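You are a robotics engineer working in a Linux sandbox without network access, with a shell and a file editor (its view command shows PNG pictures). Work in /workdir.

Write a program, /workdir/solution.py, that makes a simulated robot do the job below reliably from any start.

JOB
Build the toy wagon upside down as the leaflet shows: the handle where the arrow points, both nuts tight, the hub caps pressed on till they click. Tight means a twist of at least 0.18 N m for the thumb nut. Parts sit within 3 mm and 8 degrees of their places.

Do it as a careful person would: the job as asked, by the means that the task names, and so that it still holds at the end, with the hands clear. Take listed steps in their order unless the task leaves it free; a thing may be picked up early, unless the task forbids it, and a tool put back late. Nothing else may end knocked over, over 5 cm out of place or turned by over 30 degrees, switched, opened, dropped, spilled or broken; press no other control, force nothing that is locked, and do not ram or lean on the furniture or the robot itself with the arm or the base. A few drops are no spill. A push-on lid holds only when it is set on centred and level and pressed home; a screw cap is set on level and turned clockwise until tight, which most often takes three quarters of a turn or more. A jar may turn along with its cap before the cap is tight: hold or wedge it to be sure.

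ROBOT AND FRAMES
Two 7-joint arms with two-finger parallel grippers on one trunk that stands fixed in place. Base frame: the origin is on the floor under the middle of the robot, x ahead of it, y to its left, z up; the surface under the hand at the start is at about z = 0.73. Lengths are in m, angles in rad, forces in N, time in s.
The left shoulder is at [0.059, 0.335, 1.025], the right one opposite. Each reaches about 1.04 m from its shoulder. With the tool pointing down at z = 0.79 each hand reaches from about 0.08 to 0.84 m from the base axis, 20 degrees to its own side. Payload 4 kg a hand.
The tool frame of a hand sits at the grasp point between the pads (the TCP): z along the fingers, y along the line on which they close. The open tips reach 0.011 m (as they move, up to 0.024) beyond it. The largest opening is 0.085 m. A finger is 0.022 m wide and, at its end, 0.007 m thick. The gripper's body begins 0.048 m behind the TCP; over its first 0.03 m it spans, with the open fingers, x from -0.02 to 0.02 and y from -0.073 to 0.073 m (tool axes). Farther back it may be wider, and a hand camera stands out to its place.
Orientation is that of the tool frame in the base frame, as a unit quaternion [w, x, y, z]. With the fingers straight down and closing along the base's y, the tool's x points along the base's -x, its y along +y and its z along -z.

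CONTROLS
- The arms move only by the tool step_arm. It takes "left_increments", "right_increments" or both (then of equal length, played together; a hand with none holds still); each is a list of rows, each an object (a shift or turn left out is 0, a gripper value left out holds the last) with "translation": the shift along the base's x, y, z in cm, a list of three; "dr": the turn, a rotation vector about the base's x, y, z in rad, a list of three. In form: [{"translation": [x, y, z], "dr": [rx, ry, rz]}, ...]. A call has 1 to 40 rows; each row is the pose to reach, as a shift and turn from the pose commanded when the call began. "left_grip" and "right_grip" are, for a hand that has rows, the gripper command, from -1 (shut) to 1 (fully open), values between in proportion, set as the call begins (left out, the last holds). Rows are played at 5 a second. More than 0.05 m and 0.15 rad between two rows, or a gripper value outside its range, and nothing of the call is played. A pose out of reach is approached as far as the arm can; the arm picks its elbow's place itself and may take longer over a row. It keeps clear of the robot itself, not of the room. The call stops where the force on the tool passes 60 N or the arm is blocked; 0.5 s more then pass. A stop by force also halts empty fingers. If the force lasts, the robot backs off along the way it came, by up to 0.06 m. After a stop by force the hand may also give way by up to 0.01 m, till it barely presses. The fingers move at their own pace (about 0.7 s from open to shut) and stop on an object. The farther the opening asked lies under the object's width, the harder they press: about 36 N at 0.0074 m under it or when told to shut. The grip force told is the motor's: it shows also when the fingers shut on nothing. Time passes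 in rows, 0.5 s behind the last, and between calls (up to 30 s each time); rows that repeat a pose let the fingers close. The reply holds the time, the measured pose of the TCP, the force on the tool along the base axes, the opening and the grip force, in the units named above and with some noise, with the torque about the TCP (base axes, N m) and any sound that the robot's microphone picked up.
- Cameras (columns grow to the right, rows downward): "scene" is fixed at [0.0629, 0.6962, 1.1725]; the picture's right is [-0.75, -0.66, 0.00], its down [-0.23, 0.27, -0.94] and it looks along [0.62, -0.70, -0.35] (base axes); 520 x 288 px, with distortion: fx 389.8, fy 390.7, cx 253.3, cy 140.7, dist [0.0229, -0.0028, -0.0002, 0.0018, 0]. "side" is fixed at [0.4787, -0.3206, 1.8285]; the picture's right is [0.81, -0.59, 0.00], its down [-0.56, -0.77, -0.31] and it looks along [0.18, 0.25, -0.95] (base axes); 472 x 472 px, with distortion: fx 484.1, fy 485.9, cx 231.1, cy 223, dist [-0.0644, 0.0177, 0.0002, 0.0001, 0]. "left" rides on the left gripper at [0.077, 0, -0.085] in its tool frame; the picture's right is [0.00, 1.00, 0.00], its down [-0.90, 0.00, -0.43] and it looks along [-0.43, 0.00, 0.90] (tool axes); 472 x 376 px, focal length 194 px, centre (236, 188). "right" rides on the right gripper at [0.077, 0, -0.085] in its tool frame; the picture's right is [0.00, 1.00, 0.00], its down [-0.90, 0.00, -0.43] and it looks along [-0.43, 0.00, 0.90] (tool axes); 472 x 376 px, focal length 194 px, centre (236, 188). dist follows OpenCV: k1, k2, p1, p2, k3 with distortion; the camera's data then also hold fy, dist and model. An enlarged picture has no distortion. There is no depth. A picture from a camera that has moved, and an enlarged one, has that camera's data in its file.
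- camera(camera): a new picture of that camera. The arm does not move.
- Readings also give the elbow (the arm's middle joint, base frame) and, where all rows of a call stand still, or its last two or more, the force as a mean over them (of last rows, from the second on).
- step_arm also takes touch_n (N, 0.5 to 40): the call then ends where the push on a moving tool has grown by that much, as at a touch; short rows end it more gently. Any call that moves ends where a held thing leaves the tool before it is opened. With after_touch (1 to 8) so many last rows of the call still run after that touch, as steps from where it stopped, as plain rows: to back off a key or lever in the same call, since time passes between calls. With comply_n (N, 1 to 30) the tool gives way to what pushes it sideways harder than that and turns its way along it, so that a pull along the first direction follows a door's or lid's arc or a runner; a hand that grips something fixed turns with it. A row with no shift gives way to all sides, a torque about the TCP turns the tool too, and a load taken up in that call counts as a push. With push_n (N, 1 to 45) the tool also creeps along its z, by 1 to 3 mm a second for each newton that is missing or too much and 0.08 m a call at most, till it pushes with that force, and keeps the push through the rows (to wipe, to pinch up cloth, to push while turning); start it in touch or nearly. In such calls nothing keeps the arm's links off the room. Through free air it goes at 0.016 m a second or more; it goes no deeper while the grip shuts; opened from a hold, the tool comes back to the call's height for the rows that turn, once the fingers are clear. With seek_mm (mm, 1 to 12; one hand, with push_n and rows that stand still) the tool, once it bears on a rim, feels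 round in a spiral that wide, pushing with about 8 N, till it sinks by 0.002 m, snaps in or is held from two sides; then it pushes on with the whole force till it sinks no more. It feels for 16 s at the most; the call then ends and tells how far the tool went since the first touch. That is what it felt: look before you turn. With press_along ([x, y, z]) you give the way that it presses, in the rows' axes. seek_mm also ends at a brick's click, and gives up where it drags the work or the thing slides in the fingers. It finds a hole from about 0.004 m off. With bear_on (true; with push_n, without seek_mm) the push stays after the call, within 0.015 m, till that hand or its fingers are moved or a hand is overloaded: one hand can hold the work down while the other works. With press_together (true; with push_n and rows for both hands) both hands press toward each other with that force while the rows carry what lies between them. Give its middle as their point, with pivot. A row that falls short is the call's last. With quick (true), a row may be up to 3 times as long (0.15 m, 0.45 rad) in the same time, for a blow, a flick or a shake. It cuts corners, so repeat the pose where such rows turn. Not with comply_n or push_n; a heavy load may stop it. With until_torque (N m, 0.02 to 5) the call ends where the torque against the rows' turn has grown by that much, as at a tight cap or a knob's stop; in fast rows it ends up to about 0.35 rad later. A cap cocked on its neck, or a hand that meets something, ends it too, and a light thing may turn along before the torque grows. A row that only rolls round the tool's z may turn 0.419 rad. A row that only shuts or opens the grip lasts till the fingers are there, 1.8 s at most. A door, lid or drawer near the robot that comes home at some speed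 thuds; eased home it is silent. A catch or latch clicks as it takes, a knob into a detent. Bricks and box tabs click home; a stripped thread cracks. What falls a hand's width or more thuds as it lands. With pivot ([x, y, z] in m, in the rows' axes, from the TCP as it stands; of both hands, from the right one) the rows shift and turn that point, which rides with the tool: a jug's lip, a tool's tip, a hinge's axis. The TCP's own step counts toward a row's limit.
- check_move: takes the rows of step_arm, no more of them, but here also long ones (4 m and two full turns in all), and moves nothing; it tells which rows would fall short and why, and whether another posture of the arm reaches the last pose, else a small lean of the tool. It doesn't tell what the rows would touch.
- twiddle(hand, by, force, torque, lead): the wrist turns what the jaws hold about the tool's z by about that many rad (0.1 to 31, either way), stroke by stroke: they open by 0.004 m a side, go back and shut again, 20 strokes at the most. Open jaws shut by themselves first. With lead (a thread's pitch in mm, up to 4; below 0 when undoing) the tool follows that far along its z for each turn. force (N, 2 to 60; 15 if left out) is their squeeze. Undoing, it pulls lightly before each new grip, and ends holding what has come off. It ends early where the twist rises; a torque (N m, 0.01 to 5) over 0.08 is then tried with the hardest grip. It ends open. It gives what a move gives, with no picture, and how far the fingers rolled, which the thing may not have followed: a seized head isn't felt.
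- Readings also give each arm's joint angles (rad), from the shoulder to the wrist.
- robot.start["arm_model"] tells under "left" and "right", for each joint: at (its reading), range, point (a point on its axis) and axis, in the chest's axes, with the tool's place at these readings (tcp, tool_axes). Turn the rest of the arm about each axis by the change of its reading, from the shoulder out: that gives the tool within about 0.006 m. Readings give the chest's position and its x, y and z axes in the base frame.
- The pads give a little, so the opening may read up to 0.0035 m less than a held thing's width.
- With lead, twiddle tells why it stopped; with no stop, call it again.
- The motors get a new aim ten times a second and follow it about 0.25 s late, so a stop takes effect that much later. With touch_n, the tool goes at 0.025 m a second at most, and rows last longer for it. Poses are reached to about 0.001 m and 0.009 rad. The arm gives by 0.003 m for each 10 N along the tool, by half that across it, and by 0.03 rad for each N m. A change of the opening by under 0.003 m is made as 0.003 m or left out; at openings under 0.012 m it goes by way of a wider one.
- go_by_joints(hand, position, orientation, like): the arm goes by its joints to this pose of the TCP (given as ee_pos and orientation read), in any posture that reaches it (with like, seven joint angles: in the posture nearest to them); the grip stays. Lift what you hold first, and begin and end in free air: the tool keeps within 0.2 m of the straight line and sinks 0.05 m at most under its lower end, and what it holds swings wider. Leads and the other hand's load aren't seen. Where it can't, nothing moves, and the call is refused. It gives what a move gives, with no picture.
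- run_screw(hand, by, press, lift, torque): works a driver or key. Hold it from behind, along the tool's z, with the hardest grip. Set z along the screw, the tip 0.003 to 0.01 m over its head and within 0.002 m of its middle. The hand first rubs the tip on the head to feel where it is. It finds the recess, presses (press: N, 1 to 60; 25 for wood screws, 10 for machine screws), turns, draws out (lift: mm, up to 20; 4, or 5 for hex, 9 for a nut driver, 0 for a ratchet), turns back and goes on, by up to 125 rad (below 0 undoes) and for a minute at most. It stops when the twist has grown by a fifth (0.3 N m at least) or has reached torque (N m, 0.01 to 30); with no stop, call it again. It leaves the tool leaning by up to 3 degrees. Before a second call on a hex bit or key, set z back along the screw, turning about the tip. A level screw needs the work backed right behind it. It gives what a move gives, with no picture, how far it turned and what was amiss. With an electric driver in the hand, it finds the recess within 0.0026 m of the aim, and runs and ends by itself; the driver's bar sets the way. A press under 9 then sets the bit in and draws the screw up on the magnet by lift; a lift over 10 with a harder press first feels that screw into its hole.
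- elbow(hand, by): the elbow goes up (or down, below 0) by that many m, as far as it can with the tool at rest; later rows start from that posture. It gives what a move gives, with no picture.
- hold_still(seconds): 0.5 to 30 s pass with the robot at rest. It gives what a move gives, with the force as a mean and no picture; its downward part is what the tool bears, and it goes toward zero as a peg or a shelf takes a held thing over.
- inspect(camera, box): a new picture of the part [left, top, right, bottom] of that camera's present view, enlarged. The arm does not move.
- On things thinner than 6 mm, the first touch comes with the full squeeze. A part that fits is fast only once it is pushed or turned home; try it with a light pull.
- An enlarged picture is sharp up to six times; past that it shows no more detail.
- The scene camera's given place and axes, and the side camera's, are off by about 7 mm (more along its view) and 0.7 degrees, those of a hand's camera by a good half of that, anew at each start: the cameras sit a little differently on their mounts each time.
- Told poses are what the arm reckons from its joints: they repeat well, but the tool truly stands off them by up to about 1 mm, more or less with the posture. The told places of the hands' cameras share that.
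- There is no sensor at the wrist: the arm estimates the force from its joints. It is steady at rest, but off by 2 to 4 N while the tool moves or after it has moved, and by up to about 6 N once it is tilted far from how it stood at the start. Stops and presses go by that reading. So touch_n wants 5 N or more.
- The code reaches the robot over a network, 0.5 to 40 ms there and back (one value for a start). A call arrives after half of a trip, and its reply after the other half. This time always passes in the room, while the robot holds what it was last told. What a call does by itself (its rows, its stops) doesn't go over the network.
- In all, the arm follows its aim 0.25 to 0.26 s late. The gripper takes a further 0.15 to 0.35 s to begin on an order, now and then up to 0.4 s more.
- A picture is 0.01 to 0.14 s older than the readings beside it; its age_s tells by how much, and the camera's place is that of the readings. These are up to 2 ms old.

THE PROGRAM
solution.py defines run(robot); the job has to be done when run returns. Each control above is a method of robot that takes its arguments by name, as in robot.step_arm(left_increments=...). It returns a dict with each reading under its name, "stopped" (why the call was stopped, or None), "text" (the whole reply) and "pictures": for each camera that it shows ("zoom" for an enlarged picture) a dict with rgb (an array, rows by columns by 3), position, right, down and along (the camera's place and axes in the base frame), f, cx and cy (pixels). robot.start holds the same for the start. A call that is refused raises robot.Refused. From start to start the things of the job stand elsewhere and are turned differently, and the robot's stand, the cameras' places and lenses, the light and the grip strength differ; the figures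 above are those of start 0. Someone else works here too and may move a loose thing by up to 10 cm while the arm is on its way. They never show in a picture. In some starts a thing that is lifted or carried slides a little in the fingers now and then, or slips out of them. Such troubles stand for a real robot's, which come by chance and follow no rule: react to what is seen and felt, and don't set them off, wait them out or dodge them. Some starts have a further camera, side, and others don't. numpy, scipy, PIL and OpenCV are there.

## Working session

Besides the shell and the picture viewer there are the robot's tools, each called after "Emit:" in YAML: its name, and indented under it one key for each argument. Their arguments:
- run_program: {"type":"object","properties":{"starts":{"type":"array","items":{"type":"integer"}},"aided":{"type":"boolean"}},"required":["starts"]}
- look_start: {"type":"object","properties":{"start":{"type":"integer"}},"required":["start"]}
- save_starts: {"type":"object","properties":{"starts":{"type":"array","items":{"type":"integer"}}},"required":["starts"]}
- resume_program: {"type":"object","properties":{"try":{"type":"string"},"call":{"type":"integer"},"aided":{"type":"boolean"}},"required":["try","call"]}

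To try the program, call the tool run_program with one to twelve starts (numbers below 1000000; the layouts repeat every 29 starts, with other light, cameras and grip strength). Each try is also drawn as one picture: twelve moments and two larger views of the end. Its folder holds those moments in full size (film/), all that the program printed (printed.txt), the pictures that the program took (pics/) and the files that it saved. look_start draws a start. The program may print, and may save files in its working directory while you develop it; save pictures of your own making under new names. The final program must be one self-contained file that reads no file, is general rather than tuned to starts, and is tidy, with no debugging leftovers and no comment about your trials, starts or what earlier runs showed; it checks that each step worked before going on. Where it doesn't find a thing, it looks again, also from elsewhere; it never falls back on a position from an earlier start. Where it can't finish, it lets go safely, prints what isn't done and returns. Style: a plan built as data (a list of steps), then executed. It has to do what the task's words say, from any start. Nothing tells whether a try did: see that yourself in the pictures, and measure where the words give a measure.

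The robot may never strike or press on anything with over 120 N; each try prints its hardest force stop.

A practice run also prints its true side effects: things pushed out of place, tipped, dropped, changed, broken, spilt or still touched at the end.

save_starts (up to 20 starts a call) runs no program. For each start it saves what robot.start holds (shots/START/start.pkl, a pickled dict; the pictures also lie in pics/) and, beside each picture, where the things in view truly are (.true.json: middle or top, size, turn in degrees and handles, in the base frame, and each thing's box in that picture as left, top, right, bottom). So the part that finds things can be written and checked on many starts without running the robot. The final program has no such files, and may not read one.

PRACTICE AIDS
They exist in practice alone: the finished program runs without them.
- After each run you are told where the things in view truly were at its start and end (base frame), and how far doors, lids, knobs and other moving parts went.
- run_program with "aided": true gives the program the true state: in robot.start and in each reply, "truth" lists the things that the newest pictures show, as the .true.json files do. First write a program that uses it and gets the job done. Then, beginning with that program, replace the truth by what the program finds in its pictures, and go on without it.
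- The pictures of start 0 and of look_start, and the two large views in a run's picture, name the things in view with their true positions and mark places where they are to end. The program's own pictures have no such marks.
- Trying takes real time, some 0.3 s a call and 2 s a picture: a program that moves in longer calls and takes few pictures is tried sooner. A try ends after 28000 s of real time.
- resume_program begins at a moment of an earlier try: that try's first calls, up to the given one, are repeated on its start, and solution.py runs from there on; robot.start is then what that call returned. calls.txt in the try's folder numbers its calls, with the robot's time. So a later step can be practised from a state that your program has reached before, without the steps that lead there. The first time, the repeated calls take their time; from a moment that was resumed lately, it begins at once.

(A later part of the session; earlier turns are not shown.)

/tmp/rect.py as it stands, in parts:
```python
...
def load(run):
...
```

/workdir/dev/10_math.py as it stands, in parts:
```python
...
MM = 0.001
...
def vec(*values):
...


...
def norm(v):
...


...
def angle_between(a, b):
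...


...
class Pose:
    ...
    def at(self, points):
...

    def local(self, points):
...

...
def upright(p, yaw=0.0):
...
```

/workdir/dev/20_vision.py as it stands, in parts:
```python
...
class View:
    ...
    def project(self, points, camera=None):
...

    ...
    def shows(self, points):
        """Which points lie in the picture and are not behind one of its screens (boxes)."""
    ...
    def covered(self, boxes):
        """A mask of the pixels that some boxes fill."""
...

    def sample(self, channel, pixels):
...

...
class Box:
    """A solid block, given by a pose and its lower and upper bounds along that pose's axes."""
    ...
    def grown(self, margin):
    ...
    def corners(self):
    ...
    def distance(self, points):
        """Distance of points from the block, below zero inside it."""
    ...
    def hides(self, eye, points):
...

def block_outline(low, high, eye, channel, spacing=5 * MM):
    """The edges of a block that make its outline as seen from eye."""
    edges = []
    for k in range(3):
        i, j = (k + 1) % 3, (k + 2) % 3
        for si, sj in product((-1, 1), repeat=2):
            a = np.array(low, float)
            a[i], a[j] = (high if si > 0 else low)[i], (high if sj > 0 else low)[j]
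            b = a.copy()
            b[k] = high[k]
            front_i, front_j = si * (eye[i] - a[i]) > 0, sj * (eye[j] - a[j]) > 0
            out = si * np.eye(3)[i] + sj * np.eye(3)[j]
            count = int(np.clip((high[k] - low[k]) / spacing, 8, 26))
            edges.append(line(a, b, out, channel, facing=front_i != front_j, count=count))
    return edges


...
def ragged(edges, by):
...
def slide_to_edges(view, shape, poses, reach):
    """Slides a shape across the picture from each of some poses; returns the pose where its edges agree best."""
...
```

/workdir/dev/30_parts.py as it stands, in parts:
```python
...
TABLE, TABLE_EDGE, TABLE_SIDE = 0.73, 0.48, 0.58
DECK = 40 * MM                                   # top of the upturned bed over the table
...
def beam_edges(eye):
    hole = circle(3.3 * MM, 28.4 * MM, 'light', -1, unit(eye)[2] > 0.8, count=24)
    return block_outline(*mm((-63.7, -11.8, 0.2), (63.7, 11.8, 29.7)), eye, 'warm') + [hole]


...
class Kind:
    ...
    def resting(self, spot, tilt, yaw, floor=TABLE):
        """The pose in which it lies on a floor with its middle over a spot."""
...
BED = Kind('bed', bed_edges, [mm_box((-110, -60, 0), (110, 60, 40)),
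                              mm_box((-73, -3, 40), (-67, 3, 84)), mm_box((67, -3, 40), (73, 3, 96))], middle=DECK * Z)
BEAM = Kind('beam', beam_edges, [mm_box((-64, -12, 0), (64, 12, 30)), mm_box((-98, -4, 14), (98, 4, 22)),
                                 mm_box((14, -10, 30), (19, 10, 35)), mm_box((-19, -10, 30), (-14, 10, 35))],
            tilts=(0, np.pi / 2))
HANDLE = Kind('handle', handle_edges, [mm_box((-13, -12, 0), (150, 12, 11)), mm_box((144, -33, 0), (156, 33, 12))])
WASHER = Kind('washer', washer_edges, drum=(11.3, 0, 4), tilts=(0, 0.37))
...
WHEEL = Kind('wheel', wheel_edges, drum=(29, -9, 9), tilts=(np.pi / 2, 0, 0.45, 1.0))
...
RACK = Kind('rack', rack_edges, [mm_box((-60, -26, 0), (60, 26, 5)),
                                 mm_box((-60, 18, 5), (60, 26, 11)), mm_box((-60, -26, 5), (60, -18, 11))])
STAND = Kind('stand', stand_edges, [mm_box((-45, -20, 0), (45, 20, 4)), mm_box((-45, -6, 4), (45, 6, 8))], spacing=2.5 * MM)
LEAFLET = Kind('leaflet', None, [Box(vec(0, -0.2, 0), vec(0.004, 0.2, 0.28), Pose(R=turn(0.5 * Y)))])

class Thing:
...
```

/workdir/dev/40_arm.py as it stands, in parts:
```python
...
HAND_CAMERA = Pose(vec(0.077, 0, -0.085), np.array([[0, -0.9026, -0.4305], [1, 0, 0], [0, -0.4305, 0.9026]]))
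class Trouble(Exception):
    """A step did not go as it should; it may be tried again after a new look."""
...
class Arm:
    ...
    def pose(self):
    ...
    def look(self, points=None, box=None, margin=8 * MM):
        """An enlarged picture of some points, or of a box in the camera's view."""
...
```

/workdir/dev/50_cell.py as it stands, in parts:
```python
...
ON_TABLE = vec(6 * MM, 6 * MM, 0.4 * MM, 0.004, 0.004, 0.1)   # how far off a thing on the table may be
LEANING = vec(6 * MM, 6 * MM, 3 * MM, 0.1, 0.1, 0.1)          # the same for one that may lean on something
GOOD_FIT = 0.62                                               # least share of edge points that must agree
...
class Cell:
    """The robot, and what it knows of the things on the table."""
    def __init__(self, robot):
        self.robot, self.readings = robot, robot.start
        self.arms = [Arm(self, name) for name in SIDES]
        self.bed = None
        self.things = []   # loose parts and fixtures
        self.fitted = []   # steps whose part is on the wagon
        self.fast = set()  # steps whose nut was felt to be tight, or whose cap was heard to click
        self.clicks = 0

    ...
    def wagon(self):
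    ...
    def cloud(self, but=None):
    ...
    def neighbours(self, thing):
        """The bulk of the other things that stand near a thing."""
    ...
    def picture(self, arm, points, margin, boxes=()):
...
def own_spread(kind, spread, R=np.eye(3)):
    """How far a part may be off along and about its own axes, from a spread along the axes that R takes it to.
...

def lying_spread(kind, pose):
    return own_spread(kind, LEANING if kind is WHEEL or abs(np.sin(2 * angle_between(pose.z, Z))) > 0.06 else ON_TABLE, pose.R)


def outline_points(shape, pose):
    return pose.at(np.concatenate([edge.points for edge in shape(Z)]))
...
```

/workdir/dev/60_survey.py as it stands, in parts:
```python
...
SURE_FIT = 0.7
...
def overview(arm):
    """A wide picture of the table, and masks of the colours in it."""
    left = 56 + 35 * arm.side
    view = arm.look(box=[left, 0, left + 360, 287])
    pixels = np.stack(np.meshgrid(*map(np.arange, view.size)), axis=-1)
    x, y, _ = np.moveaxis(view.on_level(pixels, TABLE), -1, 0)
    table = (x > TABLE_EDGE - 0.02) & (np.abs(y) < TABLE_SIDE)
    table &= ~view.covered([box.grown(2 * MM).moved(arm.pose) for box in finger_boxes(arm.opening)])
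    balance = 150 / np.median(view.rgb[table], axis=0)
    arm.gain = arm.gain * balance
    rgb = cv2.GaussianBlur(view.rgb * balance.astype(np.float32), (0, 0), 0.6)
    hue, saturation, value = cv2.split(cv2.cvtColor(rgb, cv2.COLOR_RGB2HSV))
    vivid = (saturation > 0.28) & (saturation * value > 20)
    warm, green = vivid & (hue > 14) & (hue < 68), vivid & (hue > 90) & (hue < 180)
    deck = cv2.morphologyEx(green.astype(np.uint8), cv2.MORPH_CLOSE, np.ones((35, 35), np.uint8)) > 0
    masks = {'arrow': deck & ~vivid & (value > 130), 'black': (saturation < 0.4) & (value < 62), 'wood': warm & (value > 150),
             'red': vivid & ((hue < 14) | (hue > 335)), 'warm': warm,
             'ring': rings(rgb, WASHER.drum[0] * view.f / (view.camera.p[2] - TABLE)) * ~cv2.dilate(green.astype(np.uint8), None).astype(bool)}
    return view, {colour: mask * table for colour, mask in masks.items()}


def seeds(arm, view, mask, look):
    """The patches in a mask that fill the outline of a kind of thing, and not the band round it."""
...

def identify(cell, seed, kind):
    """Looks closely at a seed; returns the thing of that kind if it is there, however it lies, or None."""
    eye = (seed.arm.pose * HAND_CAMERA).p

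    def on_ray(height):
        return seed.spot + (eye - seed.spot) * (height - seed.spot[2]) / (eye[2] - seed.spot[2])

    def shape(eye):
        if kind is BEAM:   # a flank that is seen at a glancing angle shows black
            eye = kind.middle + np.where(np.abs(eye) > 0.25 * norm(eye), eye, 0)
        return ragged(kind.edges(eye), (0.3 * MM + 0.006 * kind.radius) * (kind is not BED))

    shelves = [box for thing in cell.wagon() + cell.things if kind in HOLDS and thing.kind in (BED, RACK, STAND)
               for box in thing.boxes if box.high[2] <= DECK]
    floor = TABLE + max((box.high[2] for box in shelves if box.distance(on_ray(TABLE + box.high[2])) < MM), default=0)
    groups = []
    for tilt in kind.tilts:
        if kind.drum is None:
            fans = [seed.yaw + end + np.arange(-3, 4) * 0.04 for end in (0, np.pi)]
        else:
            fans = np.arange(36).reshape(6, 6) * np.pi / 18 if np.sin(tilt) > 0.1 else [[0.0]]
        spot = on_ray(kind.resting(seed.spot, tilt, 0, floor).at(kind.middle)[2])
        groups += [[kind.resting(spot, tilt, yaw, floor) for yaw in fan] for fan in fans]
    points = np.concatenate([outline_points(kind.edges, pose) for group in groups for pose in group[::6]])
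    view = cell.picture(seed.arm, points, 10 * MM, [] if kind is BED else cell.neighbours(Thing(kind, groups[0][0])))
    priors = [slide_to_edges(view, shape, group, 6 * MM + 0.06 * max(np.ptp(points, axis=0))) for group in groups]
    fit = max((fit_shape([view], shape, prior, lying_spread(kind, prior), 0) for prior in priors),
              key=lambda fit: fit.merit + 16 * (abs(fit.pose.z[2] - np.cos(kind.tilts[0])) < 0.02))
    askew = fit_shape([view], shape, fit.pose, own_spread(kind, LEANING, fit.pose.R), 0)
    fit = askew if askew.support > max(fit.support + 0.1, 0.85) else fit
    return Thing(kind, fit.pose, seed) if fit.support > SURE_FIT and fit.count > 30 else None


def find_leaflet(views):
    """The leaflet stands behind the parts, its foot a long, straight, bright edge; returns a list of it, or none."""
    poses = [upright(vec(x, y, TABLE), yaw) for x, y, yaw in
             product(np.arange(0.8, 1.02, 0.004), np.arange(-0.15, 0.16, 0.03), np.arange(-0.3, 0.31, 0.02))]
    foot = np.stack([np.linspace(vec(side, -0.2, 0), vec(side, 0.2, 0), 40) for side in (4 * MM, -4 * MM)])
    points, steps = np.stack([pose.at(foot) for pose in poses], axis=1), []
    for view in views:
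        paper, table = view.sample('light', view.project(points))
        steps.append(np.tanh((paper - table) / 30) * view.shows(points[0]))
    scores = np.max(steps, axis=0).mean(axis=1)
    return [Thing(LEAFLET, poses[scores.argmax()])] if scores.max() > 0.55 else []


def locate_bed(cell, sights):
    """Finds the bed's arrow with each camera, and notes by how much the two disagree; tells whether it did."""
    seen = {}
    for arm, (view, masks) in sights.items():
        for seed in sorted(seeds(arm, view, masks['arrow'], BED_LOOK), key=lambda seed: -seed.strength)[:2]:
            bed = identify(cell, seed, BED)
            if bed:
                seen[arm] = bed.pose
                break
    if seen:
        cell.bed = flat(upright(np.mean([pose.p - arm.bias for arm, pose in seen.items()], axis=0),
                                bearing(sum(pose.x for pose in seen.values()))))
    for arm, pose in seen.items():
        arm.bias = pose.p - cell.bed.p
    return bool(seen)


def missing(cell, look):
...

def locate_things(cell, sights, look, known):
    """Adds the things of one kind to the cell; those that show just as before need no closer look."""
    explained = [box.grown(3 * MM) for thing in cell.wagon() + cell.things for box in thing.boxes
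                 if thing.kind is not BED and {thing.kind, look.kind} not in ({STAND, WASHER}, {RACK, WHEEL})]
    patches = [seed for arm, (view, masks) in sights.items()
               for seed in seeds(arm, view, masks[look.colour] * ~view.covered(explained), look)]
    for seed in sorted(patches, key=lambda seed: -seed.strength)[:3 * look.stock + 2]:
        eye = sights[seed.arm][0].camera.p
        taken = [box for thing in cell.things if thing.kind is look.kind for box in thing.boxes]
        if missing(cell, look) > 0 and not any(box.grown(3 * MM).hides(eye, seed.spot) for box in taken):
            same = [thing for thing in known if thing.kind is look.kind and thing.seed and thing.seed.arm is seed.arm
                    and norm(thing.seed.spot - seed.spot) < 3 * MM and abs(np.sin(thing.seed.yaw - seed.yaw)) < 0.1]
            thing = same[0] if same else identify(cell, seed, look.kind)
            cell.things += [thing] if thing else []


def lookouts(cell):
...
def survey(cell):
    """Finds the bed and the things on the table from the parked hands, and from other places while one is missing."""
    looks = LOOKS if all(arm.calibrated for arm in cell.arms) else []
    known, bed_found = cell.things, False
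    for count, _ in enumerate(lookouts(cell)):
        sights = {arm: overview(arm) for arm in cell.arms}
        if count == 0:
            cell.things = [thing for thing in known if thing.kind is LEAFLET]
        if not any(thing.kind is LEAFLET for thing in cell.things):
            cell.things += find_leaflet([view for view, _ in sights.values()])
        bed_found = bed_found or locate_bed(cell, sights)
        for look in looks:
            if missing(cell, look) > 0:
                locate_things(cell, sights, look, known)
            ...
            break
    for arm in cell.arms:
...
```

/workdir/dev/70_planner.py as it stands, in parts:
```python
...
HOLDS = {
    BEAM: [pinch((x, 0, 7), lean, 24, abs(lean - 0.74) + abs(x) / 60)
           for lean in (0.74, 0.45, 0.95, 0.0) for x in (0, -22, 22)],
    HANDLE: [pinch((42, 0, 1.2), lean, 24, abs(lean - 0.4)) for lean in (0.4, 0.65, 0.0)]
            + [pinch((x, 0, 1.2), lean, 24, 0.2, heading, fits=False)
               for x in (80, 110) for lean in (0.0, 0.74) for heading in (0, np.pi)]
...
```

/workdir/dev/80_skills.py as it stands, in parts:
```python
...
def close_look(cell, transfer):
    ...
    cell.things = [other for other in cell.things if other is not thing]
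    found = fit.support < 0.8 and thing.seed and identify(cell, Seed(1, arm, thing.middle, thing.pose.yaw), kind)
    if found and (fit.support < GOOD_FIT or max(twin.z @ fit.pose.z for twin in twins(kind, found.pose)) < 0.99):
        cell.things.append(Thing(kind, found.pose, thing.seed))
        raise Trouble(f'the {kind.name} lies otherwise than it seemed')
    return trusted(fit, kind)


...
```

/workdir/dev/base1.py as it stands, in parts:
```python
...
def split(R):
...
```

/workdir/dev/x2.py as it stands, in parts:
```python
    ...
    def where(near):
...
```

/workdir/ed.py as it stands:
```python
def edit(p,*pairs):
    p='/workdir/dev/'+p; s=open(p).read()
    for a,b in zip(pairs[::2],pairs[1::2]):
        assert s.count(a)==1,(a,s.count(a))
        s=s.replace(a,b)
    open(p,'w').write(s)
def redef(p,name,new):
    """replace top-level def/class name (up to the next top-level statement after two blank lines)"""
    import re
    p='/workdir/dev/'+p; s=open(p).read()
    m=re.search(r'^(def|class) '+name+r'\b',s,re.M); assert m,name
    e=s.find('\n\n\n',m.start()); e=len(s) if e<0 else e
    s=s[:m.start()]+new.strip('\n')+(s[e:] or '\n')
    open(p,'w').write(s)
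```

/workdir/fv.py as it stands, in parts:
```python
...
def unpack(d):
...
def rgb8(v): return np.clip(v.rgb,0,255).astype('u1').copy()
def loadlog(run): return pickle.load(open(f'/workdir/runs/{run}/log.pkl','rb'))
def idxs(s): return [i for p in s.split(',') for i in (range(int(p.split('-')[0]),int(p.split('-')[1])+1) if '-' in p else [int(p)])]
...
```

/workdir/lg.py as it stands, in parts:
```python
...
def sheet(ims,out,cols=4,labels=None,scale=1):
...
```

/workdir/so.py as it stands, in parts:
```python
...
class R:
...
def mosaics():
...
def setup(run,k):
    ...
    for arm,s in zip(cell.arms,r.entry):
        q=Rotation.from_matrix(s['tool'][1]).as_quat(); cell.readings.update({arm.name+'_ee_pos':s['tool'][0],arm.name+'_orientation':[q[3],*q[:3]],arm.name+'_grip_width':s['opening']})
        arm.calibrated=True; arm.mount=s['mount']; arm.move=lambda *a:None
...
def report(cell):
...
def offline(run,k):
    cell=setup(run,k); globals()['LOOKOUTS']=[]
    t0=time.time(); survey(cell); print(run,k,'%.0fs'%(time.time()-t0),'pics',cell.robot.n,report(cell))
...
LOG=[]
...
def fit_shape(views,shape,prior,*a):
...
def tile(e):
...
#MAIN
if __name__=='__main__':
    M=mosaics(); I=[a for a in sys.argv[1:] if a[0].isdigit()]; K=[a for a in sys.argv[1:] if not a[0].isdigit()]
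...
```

```bash
cd /workdir; for d in runs/025_*; do echo -n "${d#runs/025_start} "; grep ' ov0 ' $d/out.txt | grep -o 'leaflet.*' | tr '\n' ' '; grep ' ov2 \|TROUBLE' $d/out.txt | sed 's/bed.*bias \[[^]]*\]//; s/TILTED[^O]*//g' | cut -c1-200; done; grep ' #[12] ' runs/025_start70/out.txt | cut -c1-150
python - <<'E'
exec(open('fv.py').read().split("if __name__")[0])
ims=[];lab=[]
for s in (58,73,63,68,70,62):
    L=loadlog(f'025_start{s}')
    for e in L['surveys'][2:4]: ims.append(rgb8(unpack(e['view']))); lab.append(f"{s} {e['arm']}")
sheet(ims,'/tmp/a.png',4,lab,1)
E
```

```text
58 leaflet [816. -90.] -0.20   ov2 x2 ids 28  MISSING {'stand': 1} ODD washer [ 586.5 -265.4  735.7] err 267 tilt 22/0 ODD washer [1032.8  199.9  735.7] err 454 tilt 23/0 
59 leaflet [ 912. -120.] -0.28   ov2 x1 ids 22  
62 leaflet [924.  60.] -0.24   ov2 x1 ids 22   ODD washer [ 835.1 -248.1  746. ] err 5 tilt 9/0 
63 leaflet [1004.   90.] 0.12 64 leaflet [936.  30.] 0.12   ov2 x2 ids 25  
66 leaflet [948. 120.] 0.06   ov2 x1 ids 23  
67 leaflet [948. 120.] 0.08   ov2 x1 ids 24   ODD washer [ 797.4 -119.2  744.9] err 3 tilt 10/0 ODD washer [825.4 -78.4 745.2] err 3 tilt 9/0 
68 leaflet [980. 120.] 0.02 69 leaflet [928. -30.] -0.04   ov2 x1 ids 21   ODD washer [ 859.5 -126.8  744.9] err 5 tilt 11/0 
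70 leaflet [952.  30.] -0.02   ov2 x2 ids 24  
71 leaflet [988.  60.] 0.00 73 leaflet [824.  90.] 0.04   ov2 x4 ids 21  MISSING {'handle': 1}
  #1 9s straighten go_by_joints l [ 515.4  300.2 1039.8] F [-0.4  0.1 -0.9]  sw 0.0 q 0.1 0.7 -0.1 w 85.2/0    
  #2 17s straighten go_by_joints r [ 515.3 -299.6 1040.6] F [ 0.3 -0.7 -1. ]  sw 0.0 q 0.1 0.7 -0.1 w 85.2/0    REAL 9
```

View /tmp/a.png

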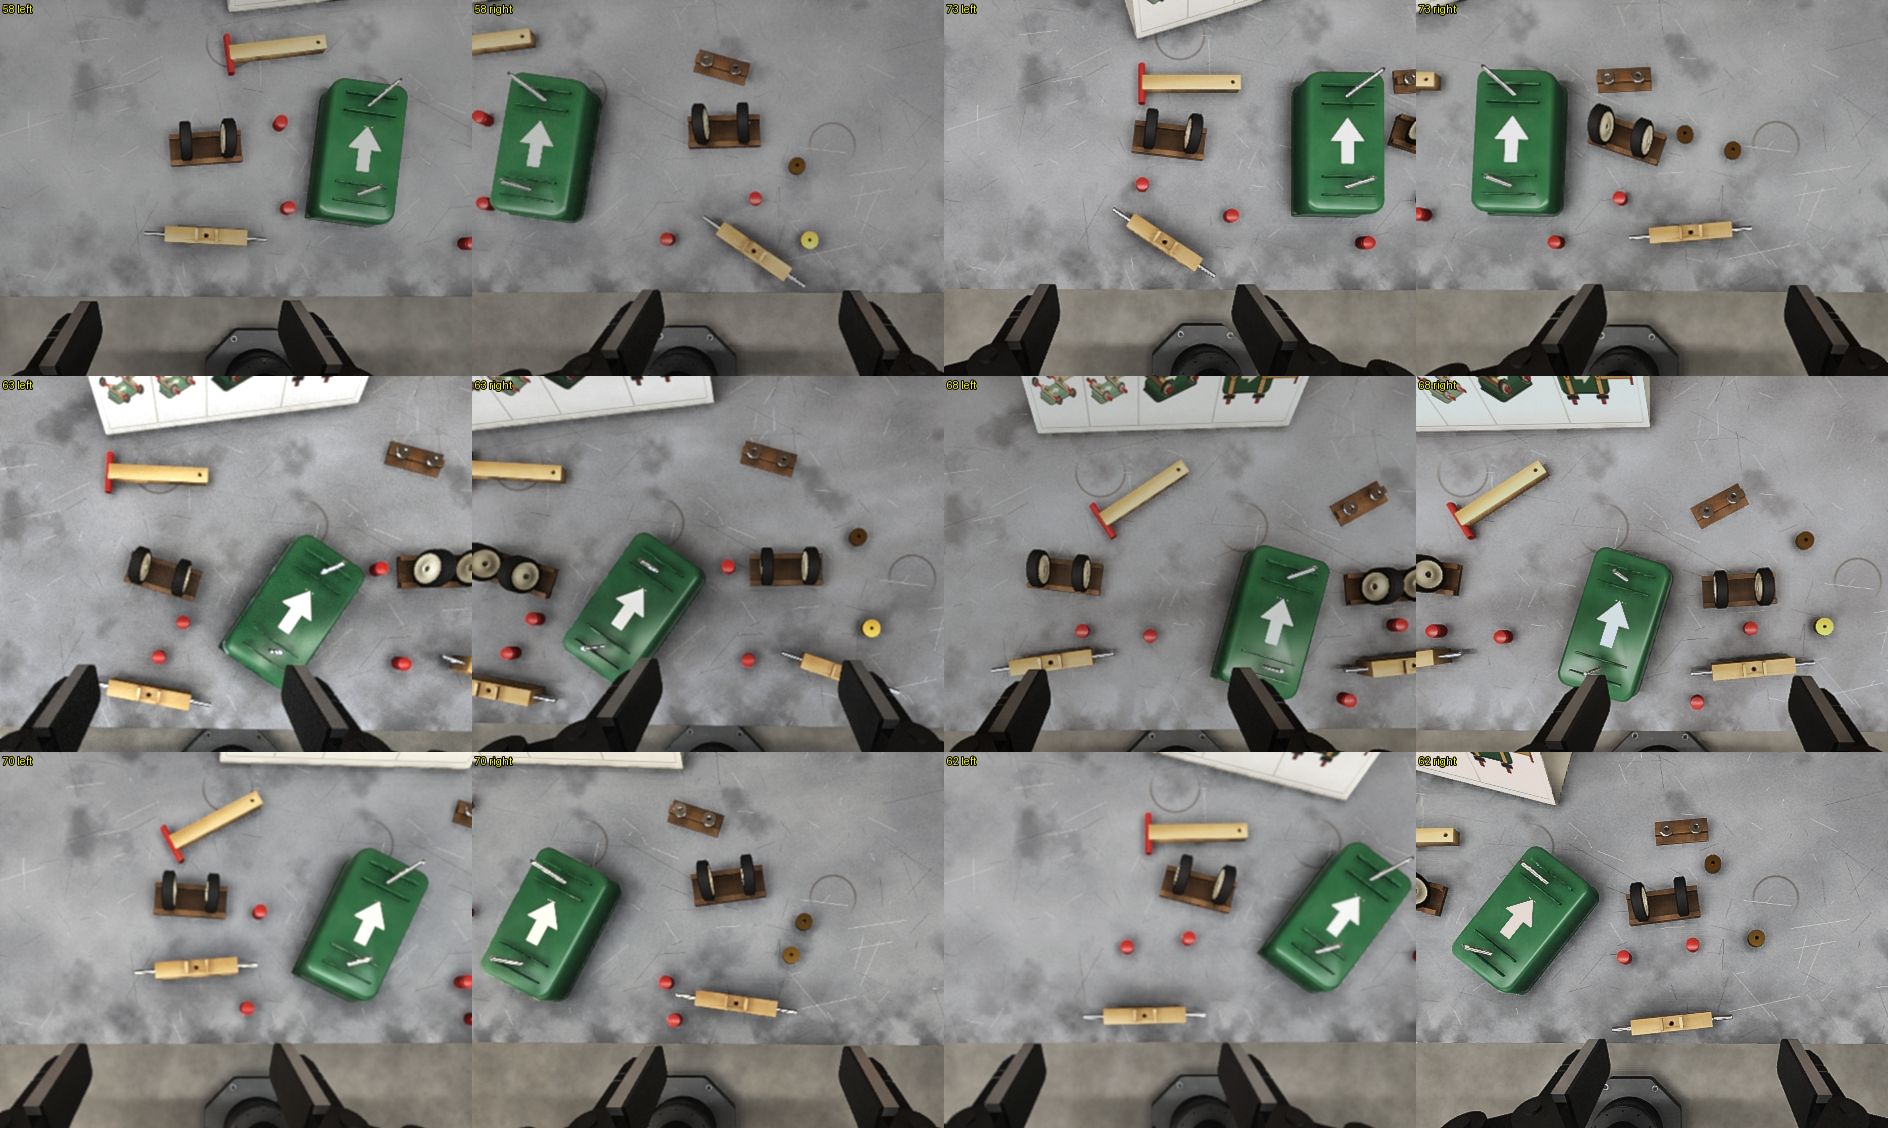

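```bash
cd /workdir; python - <<'E'
from ed import *
redef('60_survey.py','find_leaflet','''
def find_leaflet(sights):
    """The leaflet stands behind the parts, its foot a long, straight, white edge; returns a list of it, or none."""
    poses = [upright(vec(x, y, TABLE), yaw) for x, y, yaw in
             product(np.arange(0.8, 1.12, 0.004), np.arange(-0.24, 0.25, 0.02), np.arange(-0.4, 0.41, 0.02))]
    foot = np.stack([np.linspace(vec(side, -0.2, 0), vec(side, 0.2, 0), 30) for side in (5 * MM, -5 * MM)])
    points, steps = np.stack([pose.at(foot) for pose in poses], axis=1), []
    for view, _ in sights.values():
        paper, table = view.sample('light', view.project(points))
        steps.append(np.tanh((paper - table) / 30) * (paper > 160) * (table > 90) * view.shows(points[0]))
    scores = np.max(steps, axis=0).mean(axis=1)
    return [Thing(LEAFLET, poses[scores.argmax()])] if scores.max() > 0.7 else []
''')
edit('60_survey.py',"find_leaflet([view for view, _ in sights.values()])","find_leaflet(sights)",
"    rgb = cv2.GaussianBlur(view.rgb * balance.astype(np.float32), (0, 0), 0.6)\n","    view.rgb *= balance\n    rgb = cv2.GaussianBlur(view.rgb, (0, 0), 0.6)\n")
E
cat > lf.py <<'E'
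exec(open('so.py').read().split("#MAIN")[0])
import inspect as I
src=open('dev/60_survey.py').read(); a=src.index('def find_leaflet'); b=src.index('def locate_bed')
exec(src[a:b].replace("return [Thing(LEAFLET, poses[scores.argmax()])] if","return poses[scores.argmax()], scores.max()\n    0 if"))
def sights_of(L,k):
    r=R(); cell=Cell(r); cell.readings=dict(r.start); out={}
    for arm,s in zip(cell.arms,L['surveys'][k:k+2]):
        q=Rotation.from_matrix(s['tool'][1]).as_quat(); cell.readings.update({arm.name+'_ee_pos':s['tool'][0],arm.name+'_orientation':[q[3],*q[:3]],arm.name+'_grip_width':s['opening']})
        arm.look=lambda box,s=s:unpack(s['view']); out[arm]=overview(arm)
    return cell,out
if __name__=='__main__':
  ims=[];lab=[]
  for d in sorted(glob.glob('runs/025_*')):
    L=loadlog(d[5:]); n=len(L['surveys']); line=d[5:]
    for k in range(n-8,n,2):
        cell,S=sights_of(L,k); t=time.time(); p,s=find_leaflet(S); line+=' | %.2f %4.0f %4.0f %.2f'%(s,*p.p[:2]*1000,p.yaw)
        if k==n-6:
            v=list(S.values())[0][0]; im=rgb8(v); c=v.project(Thing(LEAFLET,p).boxes[0].corners()); cv2.polylines(im,[cv2.convexHull(c.astype('i4'))],True,(255,0,0)); ims.append(im[:200]); lab.append(d[-2:])
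    print(line,'%.1fs'%(time.time()-t))
  sheet(ims,'/tmp/a.png',4,lab,.8)
E
OMP_NUM_THREADS=1 python lf.py
```

```text
025_start58 | 0.42  908   60 0.14 | 0.99  992   40 0.12 | 0.98  992   20 0.14 | 0.36  908   80 0.16 2.1s
025_start59 | 0.69  924  -80 -0.34 | 1.00  952   -0 -0.34 | 0.96  948  -20 -0.34 | 0.41  824  200 0.14 2.2s
025_start62 | 0.73  924   80 -0.24 | 1.00  940  140 -0.26 | 0.99  936  140 -0.26 | 0.43  828  180 0.02 2.3s
025_start63 | 0.45  888  100 -0.06 | 1.00  996  100 0.12 | 0.97  996  100 0.14 | 0.12  844  -40 -0.32 2.4s
025_start64 | 0.89  936   20 0.12 | 1.00  940  -20 0.14 | 0.98  940  -20 0.16 | 0.43  800  160 0.08 2.2s
025_start66 | 0.89  948   80 0.08 | 1.00  948   80 0.10 | 1.00  948   80 0.10 | 0.42  844  180 0.22 2.3s
025_start67 | 0.96  948  100 0.10 | 1.00  948  100 0.08 | 1.00  948  100 0.08 | 0.40  844  240 0.36 2.3s
025_start68 | 0.26  844  220 0.40 | 0.99  984  120 0.02 | 0.98  984  120 0.02 | 0.17  884  120 0.40 2.3s
025_start69 | 1.00  932  -20 -0.04 | 1.00  932  -20 -0.04 | 1.00  928  -20 -0.04 | 0.40  812  180 -0.10 2.3s
025_start70 | 1.00  952   20 -0.02 | 1.00  952   40 -0.02 | 0.99  948   40 -0.02 | 0.27  848  240 0.40 2.3s
025_start71 | 0.43  924  240 -0.32 | 1.00  976   80 0.00 | 0.99  980   80 0.00 | 0.25  840  -20 -0.34 2.0s
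025_start73 | 0.49  948  160 0.32 | 0.99  964  100 0.30 | 1.00  968  100 0.30 | 0.43  824  240 0.00 2.2s
```

View /tmp/a.png

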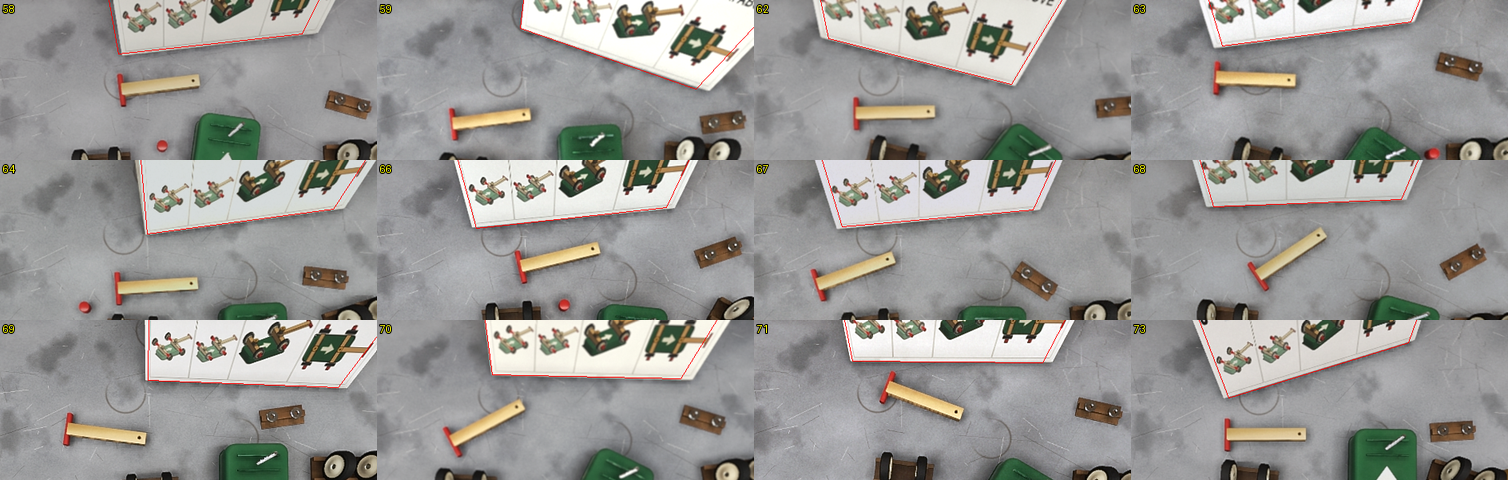

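```bash
cd /workdir; python - <<'E'
from ed import *
edit('60_survey.py',"scores.max() > 0.7 else","scores.max() > 0.85 else")
edit('30_parts.py',"Box(vec(0, -0.2, 0), vec(0.004, 0.2, 0.28)","Box(vec(0, -0.22, 0), vec(0.004, 0.22, 0.28)")
redef('50_cell.py','lying_spread','''
def lying_spread(kind, pose):
    settled = kind is not WHEEL and np.abs(angle_between(pose.z, Z) - vec(*kind.tilts)).min() < 0.03
    return own_spread(kind, ON_TABLE if settled else LEANING, pose.R)
''')
edit('50_cell.py',"        self.fitted = []   #","        self.misses = []   # things that were not there when a hand came for them\n        self.fitted = []   #")
redef('60_survey.py','identify','''
def identify(cell, seed, kind):
    """Looks closely at a seed; returns the thing of that kind if it is there, however it lies, or None."""
    eye = (seed.arm.pose * HAND_CAMERA).p

    def on_ray(height):
        return seed.spot + (eye - seed.spot) * (height - seed.spot[2]) / (eye[2] - seed.spot[2])

    def shape(eye):
        if kind is BEAM:   # a flank that is seen at a glancing angle shows black
            eye = kind.middle + np.where(np.abs(eye) > 0.25 * norm(eye), eye, 0)
        return ragged(kind.edges(eye), (0.3 * MM + 0.006 * kind.radius) * (kind is not BED))

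    def unusual(fit):
        return abs(angle_between(fit.pose.z, Z) - kind.tilts[0]) > 0.1

    shelves = [box for thing in cell.wagon() + cell.things if kind in HOLDS and thing.kind in (BED, RACK, STAND)
               for box in thing.boxes if box.high[2] <= DECK and box.distance(on_ray(TABLE + box.high[2])) < MM]
    groups = []
    for tilt in kind.tilts:
        flat_on = abs(np.sin(tilt)) < 0.1   # else it reaches down past rails and ridges
        floor = TABLE + max((box.high[2] for box in shelves if flat_on or box.low[2] == 0), default=0)
        if kind.drum is None:
            fans = [seed.yaw + end + np.arange(-3, 4) * 0.04 for end in (0, np.pi)]
        else:
            fans = [[0.0]] if flat_on else np.arange(36).reshape(6, 6) * np.pi / 18
        spot = on_ray(kind.resting(seed.spot, tilt, 0, floor).at(kind.middle)[2])
        groups += [[kind.resting(spot, tilt, yaw, floor) for yaw in fan] for fan in fans]
    points = np.concatenate([outline_points(kind.edges, pose) for group in groups for pose in group[::6]])
    view = cell.picture(seed.arm, points, 10 * MM, [] if kind is BED else cell.neighbours(Thing(kind, groups[0][0])))
    priors = [slide_to_edges(view, shape, group, 6 * MM + 0.06 * max(np.ptp(points, axis=0))) for group in groups]
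    fit = max((fit_shape([view], shape, prior, lying_spread(kind, prior), 0) for prior in priors),
              key=lambda fit: fit.merit - 16 * unusual(fit))
    askew = fit_shape([view], shape, fit.pose, own_spread(kind, LEANING, fit.pose.R), 0)
    fit = askew if askew.support > max(fit.support + 0.1, 0.85) else fit
    thing = Thing(kind, fit.pose, seed)
    doubt = 0.1 * unusual(fit) + 0.2 * sum(miss.kind is kind and norm(miss.middle - thing.middle) < 0.015 for miss in cell.misses)
    shown = fit.count / sum(edge.facing.sum() for edge in shape(fit.pose.local(eye)))
    return thing if fit.support > SURE_FIT + doubt and shown > 0.45 else None
''')
redef('60_survey.py','locate_things','''
def locate_things(cell, sights, look, known):
    """Adds the things of one kind to the cell; those that show just as before need no closer look."""
    explained = [box.grown(3 * MM) for thing in cell.wagon() + cell.things for box in thing.boxes
                 if thing.kind is not BED and {thing.kind, look.kind} not in ({STAND, WASHER}, {RACK, WHEEL})]
    patches = [seed for arm, (view, masks) in sights.items()
               for seed in seeds(arm, view, masks[look.colour] * ~view.covered(explained), look)]
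    cell.things += [thing for thing in known if thing.kind is look.kind and thing.seed and any(
        thing.seed.arm is seed.arm and norm(thing.seed.spot - seed.spot) < 3 * MM
        and abs(np.sin(thing.seed.yaw - seed.yaw)) < 0.1 for seed in patches)]
    for seed in sorted(patches, key=lambda seed: -seed.strength)[:3 * look.stock + 2]:
        eye = sights[seed.arm][0].camera.p
        taken = [box for thing in cell.things if thing.kind is look.kind for box in thing.boxes]
        if missing(cell, look) > 0 and not any(box.grown(3 * MM).hides(eye, seed.spot) for box in taken):
            cell.things += filter(None, [identify(cell, seed, look.kind)])
''')
edit('60_survey.py',"locate_things(cell, sights, look, known)\n        if bed","locate_things(cell, sights, look, [] if count else known)\n        if bed")
edit('80_skills.py',"""        raise Trouble(f'the {kind.name} lies otherwise than it seemed')
""","""        raise Trouble(f'the {kind.name} lies otherwise than it seemed')
    cell.misses += [thing] * (fit.support < GOOD_FIT)
""")
E
cat > st.py <<'E'
"""statistics of identify over all seeds"""
exec(open('so.py').read().split("#MAIN")[0])
ALL='all' in sys.argv
if ALL: missing=lambda cell,look:1
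def job(i):
    del LOG[:]; cell=setup(*M[i]); globals()['LOOKOUTS']=[]; survey(cell); out=[]
    for e in LOG:
        k=e['kind']; v,shape,prior,f=next((x for x in e['fits'] if e['thing'] and x[3].pose is e['thing'].pose),None) or max(e['fits'],key=lambda x:x[3].merit)
        c=[o for o in cell.raw if o['name'].endswith(k.name)]; t=Thing(k,f.pose)
        mid=t.pose.at((k.cloud.min(0)+k.cloud.max(0))/2) if k is HANDLE else t.middle
        o=min(c,key=lambda o:norm(vec(*o['centre'])-mid)) if c else None
        out.append(dict(kind=k.name,m=i,ok=bool(e['thing']),err=1000*norm((vec(*o['centre'])-mid)[:2]) if o else 0,tt=o['tilt'] if o else 0,tilt=np.degrees(angle_between(f.pose.z,Z)),sup=f.support,n=f.count,
             shown=f.count/sum(x.facing.sum() for x in shape(f.pose.local(v.camera.p))),s=e['seed'].strength,tile=tile(e),usual=e['fits'][0][3].support,askew=e['fits'][-1][3].support))
    if not ALL: print(i,M[i],report(cell).split('}')[0],cell.robot.n)
    return out
M=mosaics(); cv2.setNumThreads(1)
import multiprocessing as mp
I=[a for a in sys.argv[1:] if a[0].isdigit()]
with mp.Pool(2) as P: out=sum(P.map(job,idxs(I[0]) if I else range(len(M)),1),[])
pickle.dump(out,open('/tmp/st.pkl','wb'))
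for k in ('bed','wheel','handle','beam','cap','rack','stand','nut','washer'):
    E=[e for e in out if e['kind']==k]; good=[e for e in E if e['ok'] and e['err']<8]
    print(k,len(good),'sup',np.percentile([e['sup'] for e in good],[0,10,50]),'shown',np.percentile([e['shown'] for e in good],[0,10,50]),'err',np.percentile([e['err'] for e in good],[50,90,100]))
    f=lambda e:'m%d %.2f/%.2f t%.0f/%.0f e%.0f'%(e['m'],e['sup'],e['shown'],e['tilt'],e['tt'],e['err'])
    for name,sel in (('FALSE',lambda e:e['ok'] and e['err']>=8),('REJ',lambda e:not e['ok'] and e['err']<8 and k not in('rack','stand')),('TILT',lambda e:e['ok'] and e['err']<8 and abs(e['tilt']-e['tt'])>7),('near',lambda e:not e['ok'] and e['err']>=8 and e['sup']>.66)):
        if any(map(sel,E)): print('   ',name,'; '.join(f(e) for e in E if sel(e))[:600])
E
time OMP_NUM_THREADS=1 python st.py
```

```text
1 ('023_start32', 0) MISSING { 24
3 ('023_start35', 1) MISSING { 22
5 ('023_start41', 0) MISSING { 24
6 ('023_start41', 1) MISSING {'beam': 1 21
8 ('023_start44', 1) MISSING { 24
10 ('025_start58', 0) MISSING { 24
12 ('025_start62', 0) MISSING { 25
14 ('025_start64', 0) MISSING {'wheel': 1 26
16 ('025_start67', 0) MISSING { 26
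18 ('025_start69', 0) MISSING { 23
20 ('025_start71', 0) MISSING { 25
0 ('023_start29', 0) MISSING { 24
2 ('023_start35', 0) MISSING { 22
4 ('023_start36', 0) MISSING {'rack': 1 31
7 ('023_start44', 0) MISSING { 23
9 ('023_start46', 0) MISSING { 23
11 ('025_start59', 0) MISSING { 24
13 ('025_start63', 0) MISSING { 25
15 ('025_start66', 0) MISSING { 25
17 ('025_start68', 0) MISSING { 25
19 ('025_start70', 0) MISSING { 25
21 ('025_start73', 0) MISSING { 24
bed 44 sup [1. 1. 1.] shown [1. 1. 1.] err [1.25 1.97 2.67]
wheel 87 sup [0.85 0.91 0.99] shown [0.88 0.91 0.94] err [1.41 2.55 3.45]
    REJ m14 0.64/0.91 t90/90 e4
handle 22 sup [0.99 1.   1.  ] shown [0.94 0.99 1.  ] err [0.84 2.05 2.26]
    near m4 0.69/0.74 t6/0 e307
beam 43 sup [0.72 0.73 1.  ] shown [0.51 0.92 1.  ] err [0.83 1.57 2.18]
cap 88 sup [0.73 0.96 1.  ] shown [0.45 0.86 1.  ] err [1.02 1.49 2.43]
    TILT m3 0.88/1.00 t0/88 e1
rack 43 sup [0.92 0.97 0.98] shown [0.46 0.51 0.73] err [0. 0. 0.]
    TILT m2 0.97/0.53 t8/0 e0; m3 1.00/1.00 t9/0 e0
stand 22 sup [0.88 0.91 0.95] shown [0.84 1.   1.  ] err [0. 0. 0.]
nut 44 sup [0.91 0.92 1.  ] shown [0.83 0.83 1.  ] err [1.1  1.67 1.86]
    TILT m14 1.00/0.85 t7/0 e2
washer 44 sup [0.83 0.88 0.94] shown [0.93 1.   1.  ] err [1.39 2.34 3.11]
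    TILT m8 0.94/1.00 t21/170 e0
real	3m30.306s
user	6m45.085s
sys	0m9.354s
```

```bash
cd /workdir; sed -i 's/shown > 0.45/shown > 0.35/' dev/60_survey.py; cat > tv.py <<'E'
import pickle,sys
from lg import sheet
E=[e for e in pickle.load(open('/tmp/st.pkl','rb')) if eval(sys.argv[1],dict(e))][:16]
sheet([e['tile'][0] for e in E],'/tmp/a.png',4,['m%d %s %s u%.2f'%(e['m'],e['kind'],e['tile'][1],e['usual']) for e in E],float(sys.argv[2]) if len(sys.argv)>2 else .8)
E
python tv.py "err<8 and (sup<.8 and kind!='rack' or kind=='nut' and tilt>5 or kind=='cap' and abs(tilt-tt)>9)"
```

```text
(no output)
```

View /tmp/a.png

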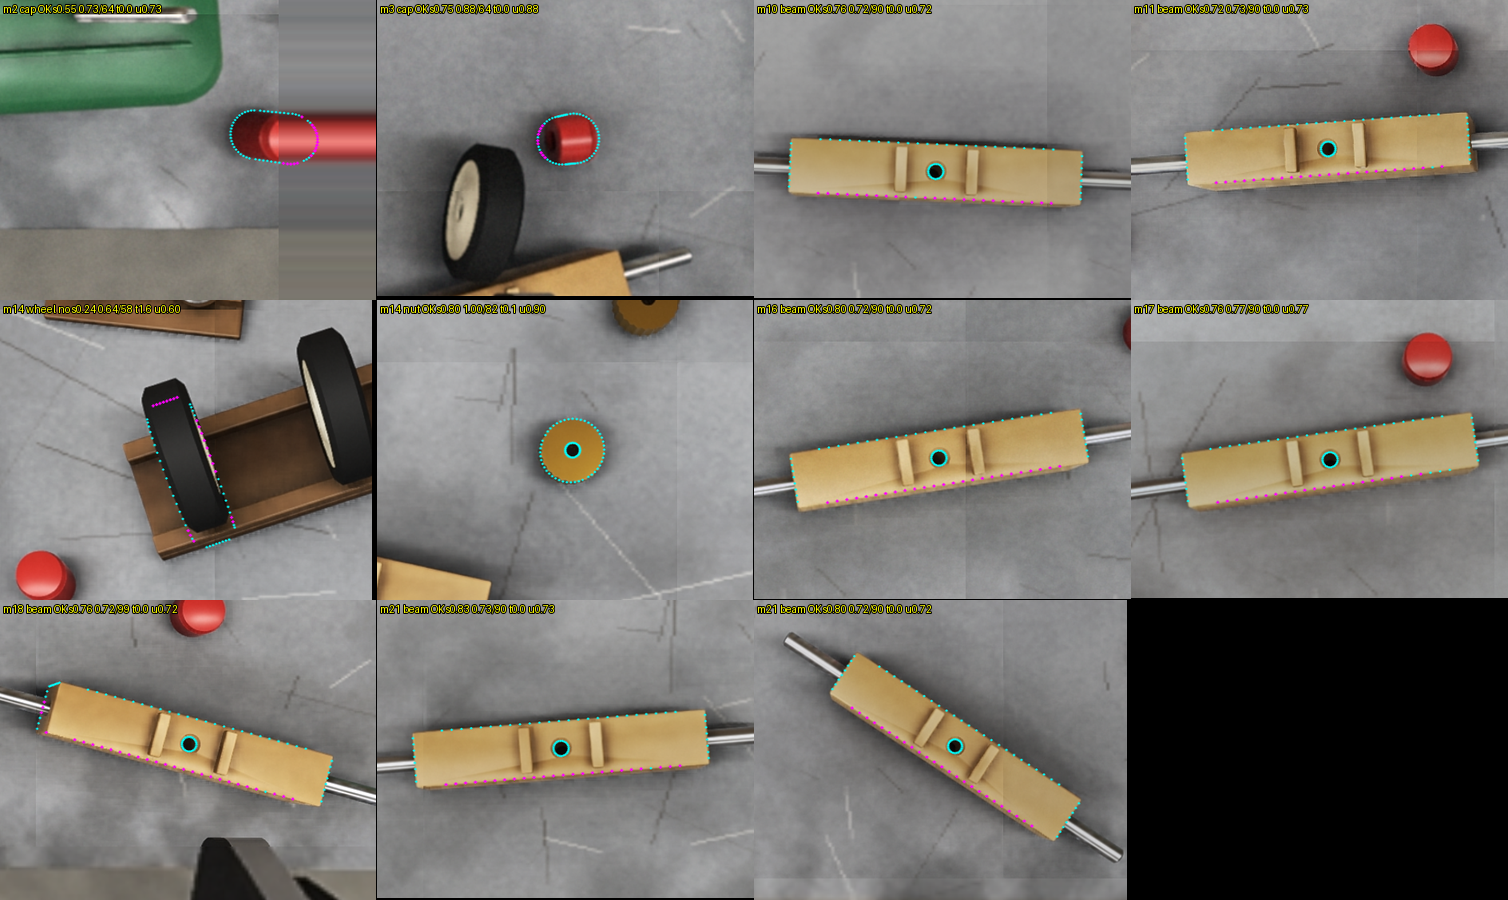

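```bash
cd /workdir; ls -la runs/0[12]*/log.pkl | awk '$5>15000000{print int($5/1e6),$9}' | grep -v 025_ | tr '\n' ' '; cat refit.py; python - <<'E'
from ed import *
edit('20_vision.py','''def block_outline(low, high, eye, channel, spacing=5 * MM):
    """The edges of a block that make its outline as seen from eye."""''','''def block_outline(low, high, eye, channel, spacing=5 * MM, glancing=0.0):
    """The edges of a block that make its outline as seen from eye. Those of a face that is seen at less
    than a glancing angle are left out, as it may show black."""''',
'''            front_i, front_j = si * (eye[i] - a[i]) > 0, sj * (eye[j] - a[j]) > 0
''','''            back, front = sorted((si * (eye[i] - a[i]), sj * (eye[j] - a[j])))
''',"facing=front_i != front_j,","facing=back <= 0 < front - glancing * norm(eye - a),")
edit('30_parts.py',"(63.7, 11.8, 29.7)), eye, 'warm')","(63.7, 11.8, 29.7)), eye, 'warm', glancing=0.22)")
edit('60_survey.py',"""        if kind is BEAM:   # a flank that is seen at a glancing angle shows black
            eye = kind.middle + np.where(np.abs(eye) > 0.25 * norm(eye), eye, 0)
""","","6 * MM + 0.06 * max","7 * MM + 0.08 * max")
E
time OMP_NUM_THREADS=1 python st.py | grep -v 'MISSING { '
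```

```text
33 runs/022_start31/log.pkl 30 runs/022_start33/log.pkl 34 runs/022_start34/log.pkl 39 runs/022_start37/log.pkl 30 runs/022_start40/log.pkl 34 runs/022_start48/log.pkl 29 runs/024_start65/log.pkl """refit.py RUN idx [cols] [scale]: refit with present code"""
import sys; sys.path.insert(0,'/workdir')
A=sys.argv; exec(open('/workdir/fv.py').read().split("if __name__")[0])
F=loadlog(A[1])['fits']; ims=[]; L=[]
for i in idxs(A[2]):
    f=F[i]; v=unpack(f['view']); sh=globals()[f['shape']]; pr=Pose(*f['prior'])
    r=fit_shape([v],sh,pr,f['spread'],f['reach'])
    print(i,f['who'],f['shape'],'was %.2f now %.2f n %d'%(f['support'],r.support,r.count),'d',(r.pose.p-pr.p)*1000,'vs old',(r.pose.p-f['pose'][0])*1000)
    ims.append(draw(rgb8(v),v,sh,r.pose)); L.append(f"{i} {r.support:.2f}")
sheet(ims,'/tmp/a.png',int(A[3]) if len(A)>3 else 4,L,float(A[4]) if len(A)>4 else 1)
13 ('025_start63', 0) MISSING {'beam': 1 24
16 ('025_start67', 0) MISSING {'wheel': 1 26
6 ('023_start41', 1) MISSING {'beam': 1 21
17 ('025_start68', 0) MISSING {'wheel': 1 26
bed 44 sup [1. 1. 1.] shown [1. 1. 1.] err [1.25 1.98 2.67]
wheel 86 sup [0.84 0.91 0.99] shown [0.88 0.91 0.94] err [1.44 2.56 3.48]
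    REJ m16 0.73/0.94 t90/90 e1; m17 0.64/0.91 t90/90 e7
handle 21 sup [0.99 1.   1.  ] shown [0.94 0.99 1.  ] err [0.86 2.04 2.25]
    FALSE m13 0.70/0.62 t0/0 e359
    near m4 0.69/0.74 t6/0 e307
beam 42 sup [0.98 1.   1.  ] shown [0.37 0.96 1.  ] err [0.89 1.61 1.95]
cap 88 sup [0.73 0.96 1.  ] shown [0.45 0.86 1.  ] err [1.02 1.49 2.43]
    TILT m3 0.88/1.00 t0/88 e1
rack 44 sup [0.87 0.97 0.98] shown [0.45 0.49 0.73] err [0. 0. 0.]
    TILT m2 0.97/0.53 t8/0 e0; m3 1.00/1.00 t9/0 e0
stand 22 sup [0.88 0.91 0.95] shown [0.84 1.   1.  ] err [0. 0. 0.]
nut 44 sup [0.91 0.92 1.  ] shown [0.83 0.83 1.  ] err [1.1  1.67 1.86]
    TILT m14 1.00/0.85 t7/0 e2
washer 44 sup [0.83 0.87 0.94] shown [0.93 1.   1.  ] err [1.39 2.34 3.04]
    TILT m8 0.94/1.00 t21/170 e1
real	3m30.837s
user	6m45.146s
sys	0m9.374s
```

```bash
cd /workdir; python tv.py "kind=='wheel' and err<12 and sup<.87 or kind=='handle' and .66<sup<.9" .7
```

```text
(no output)
```

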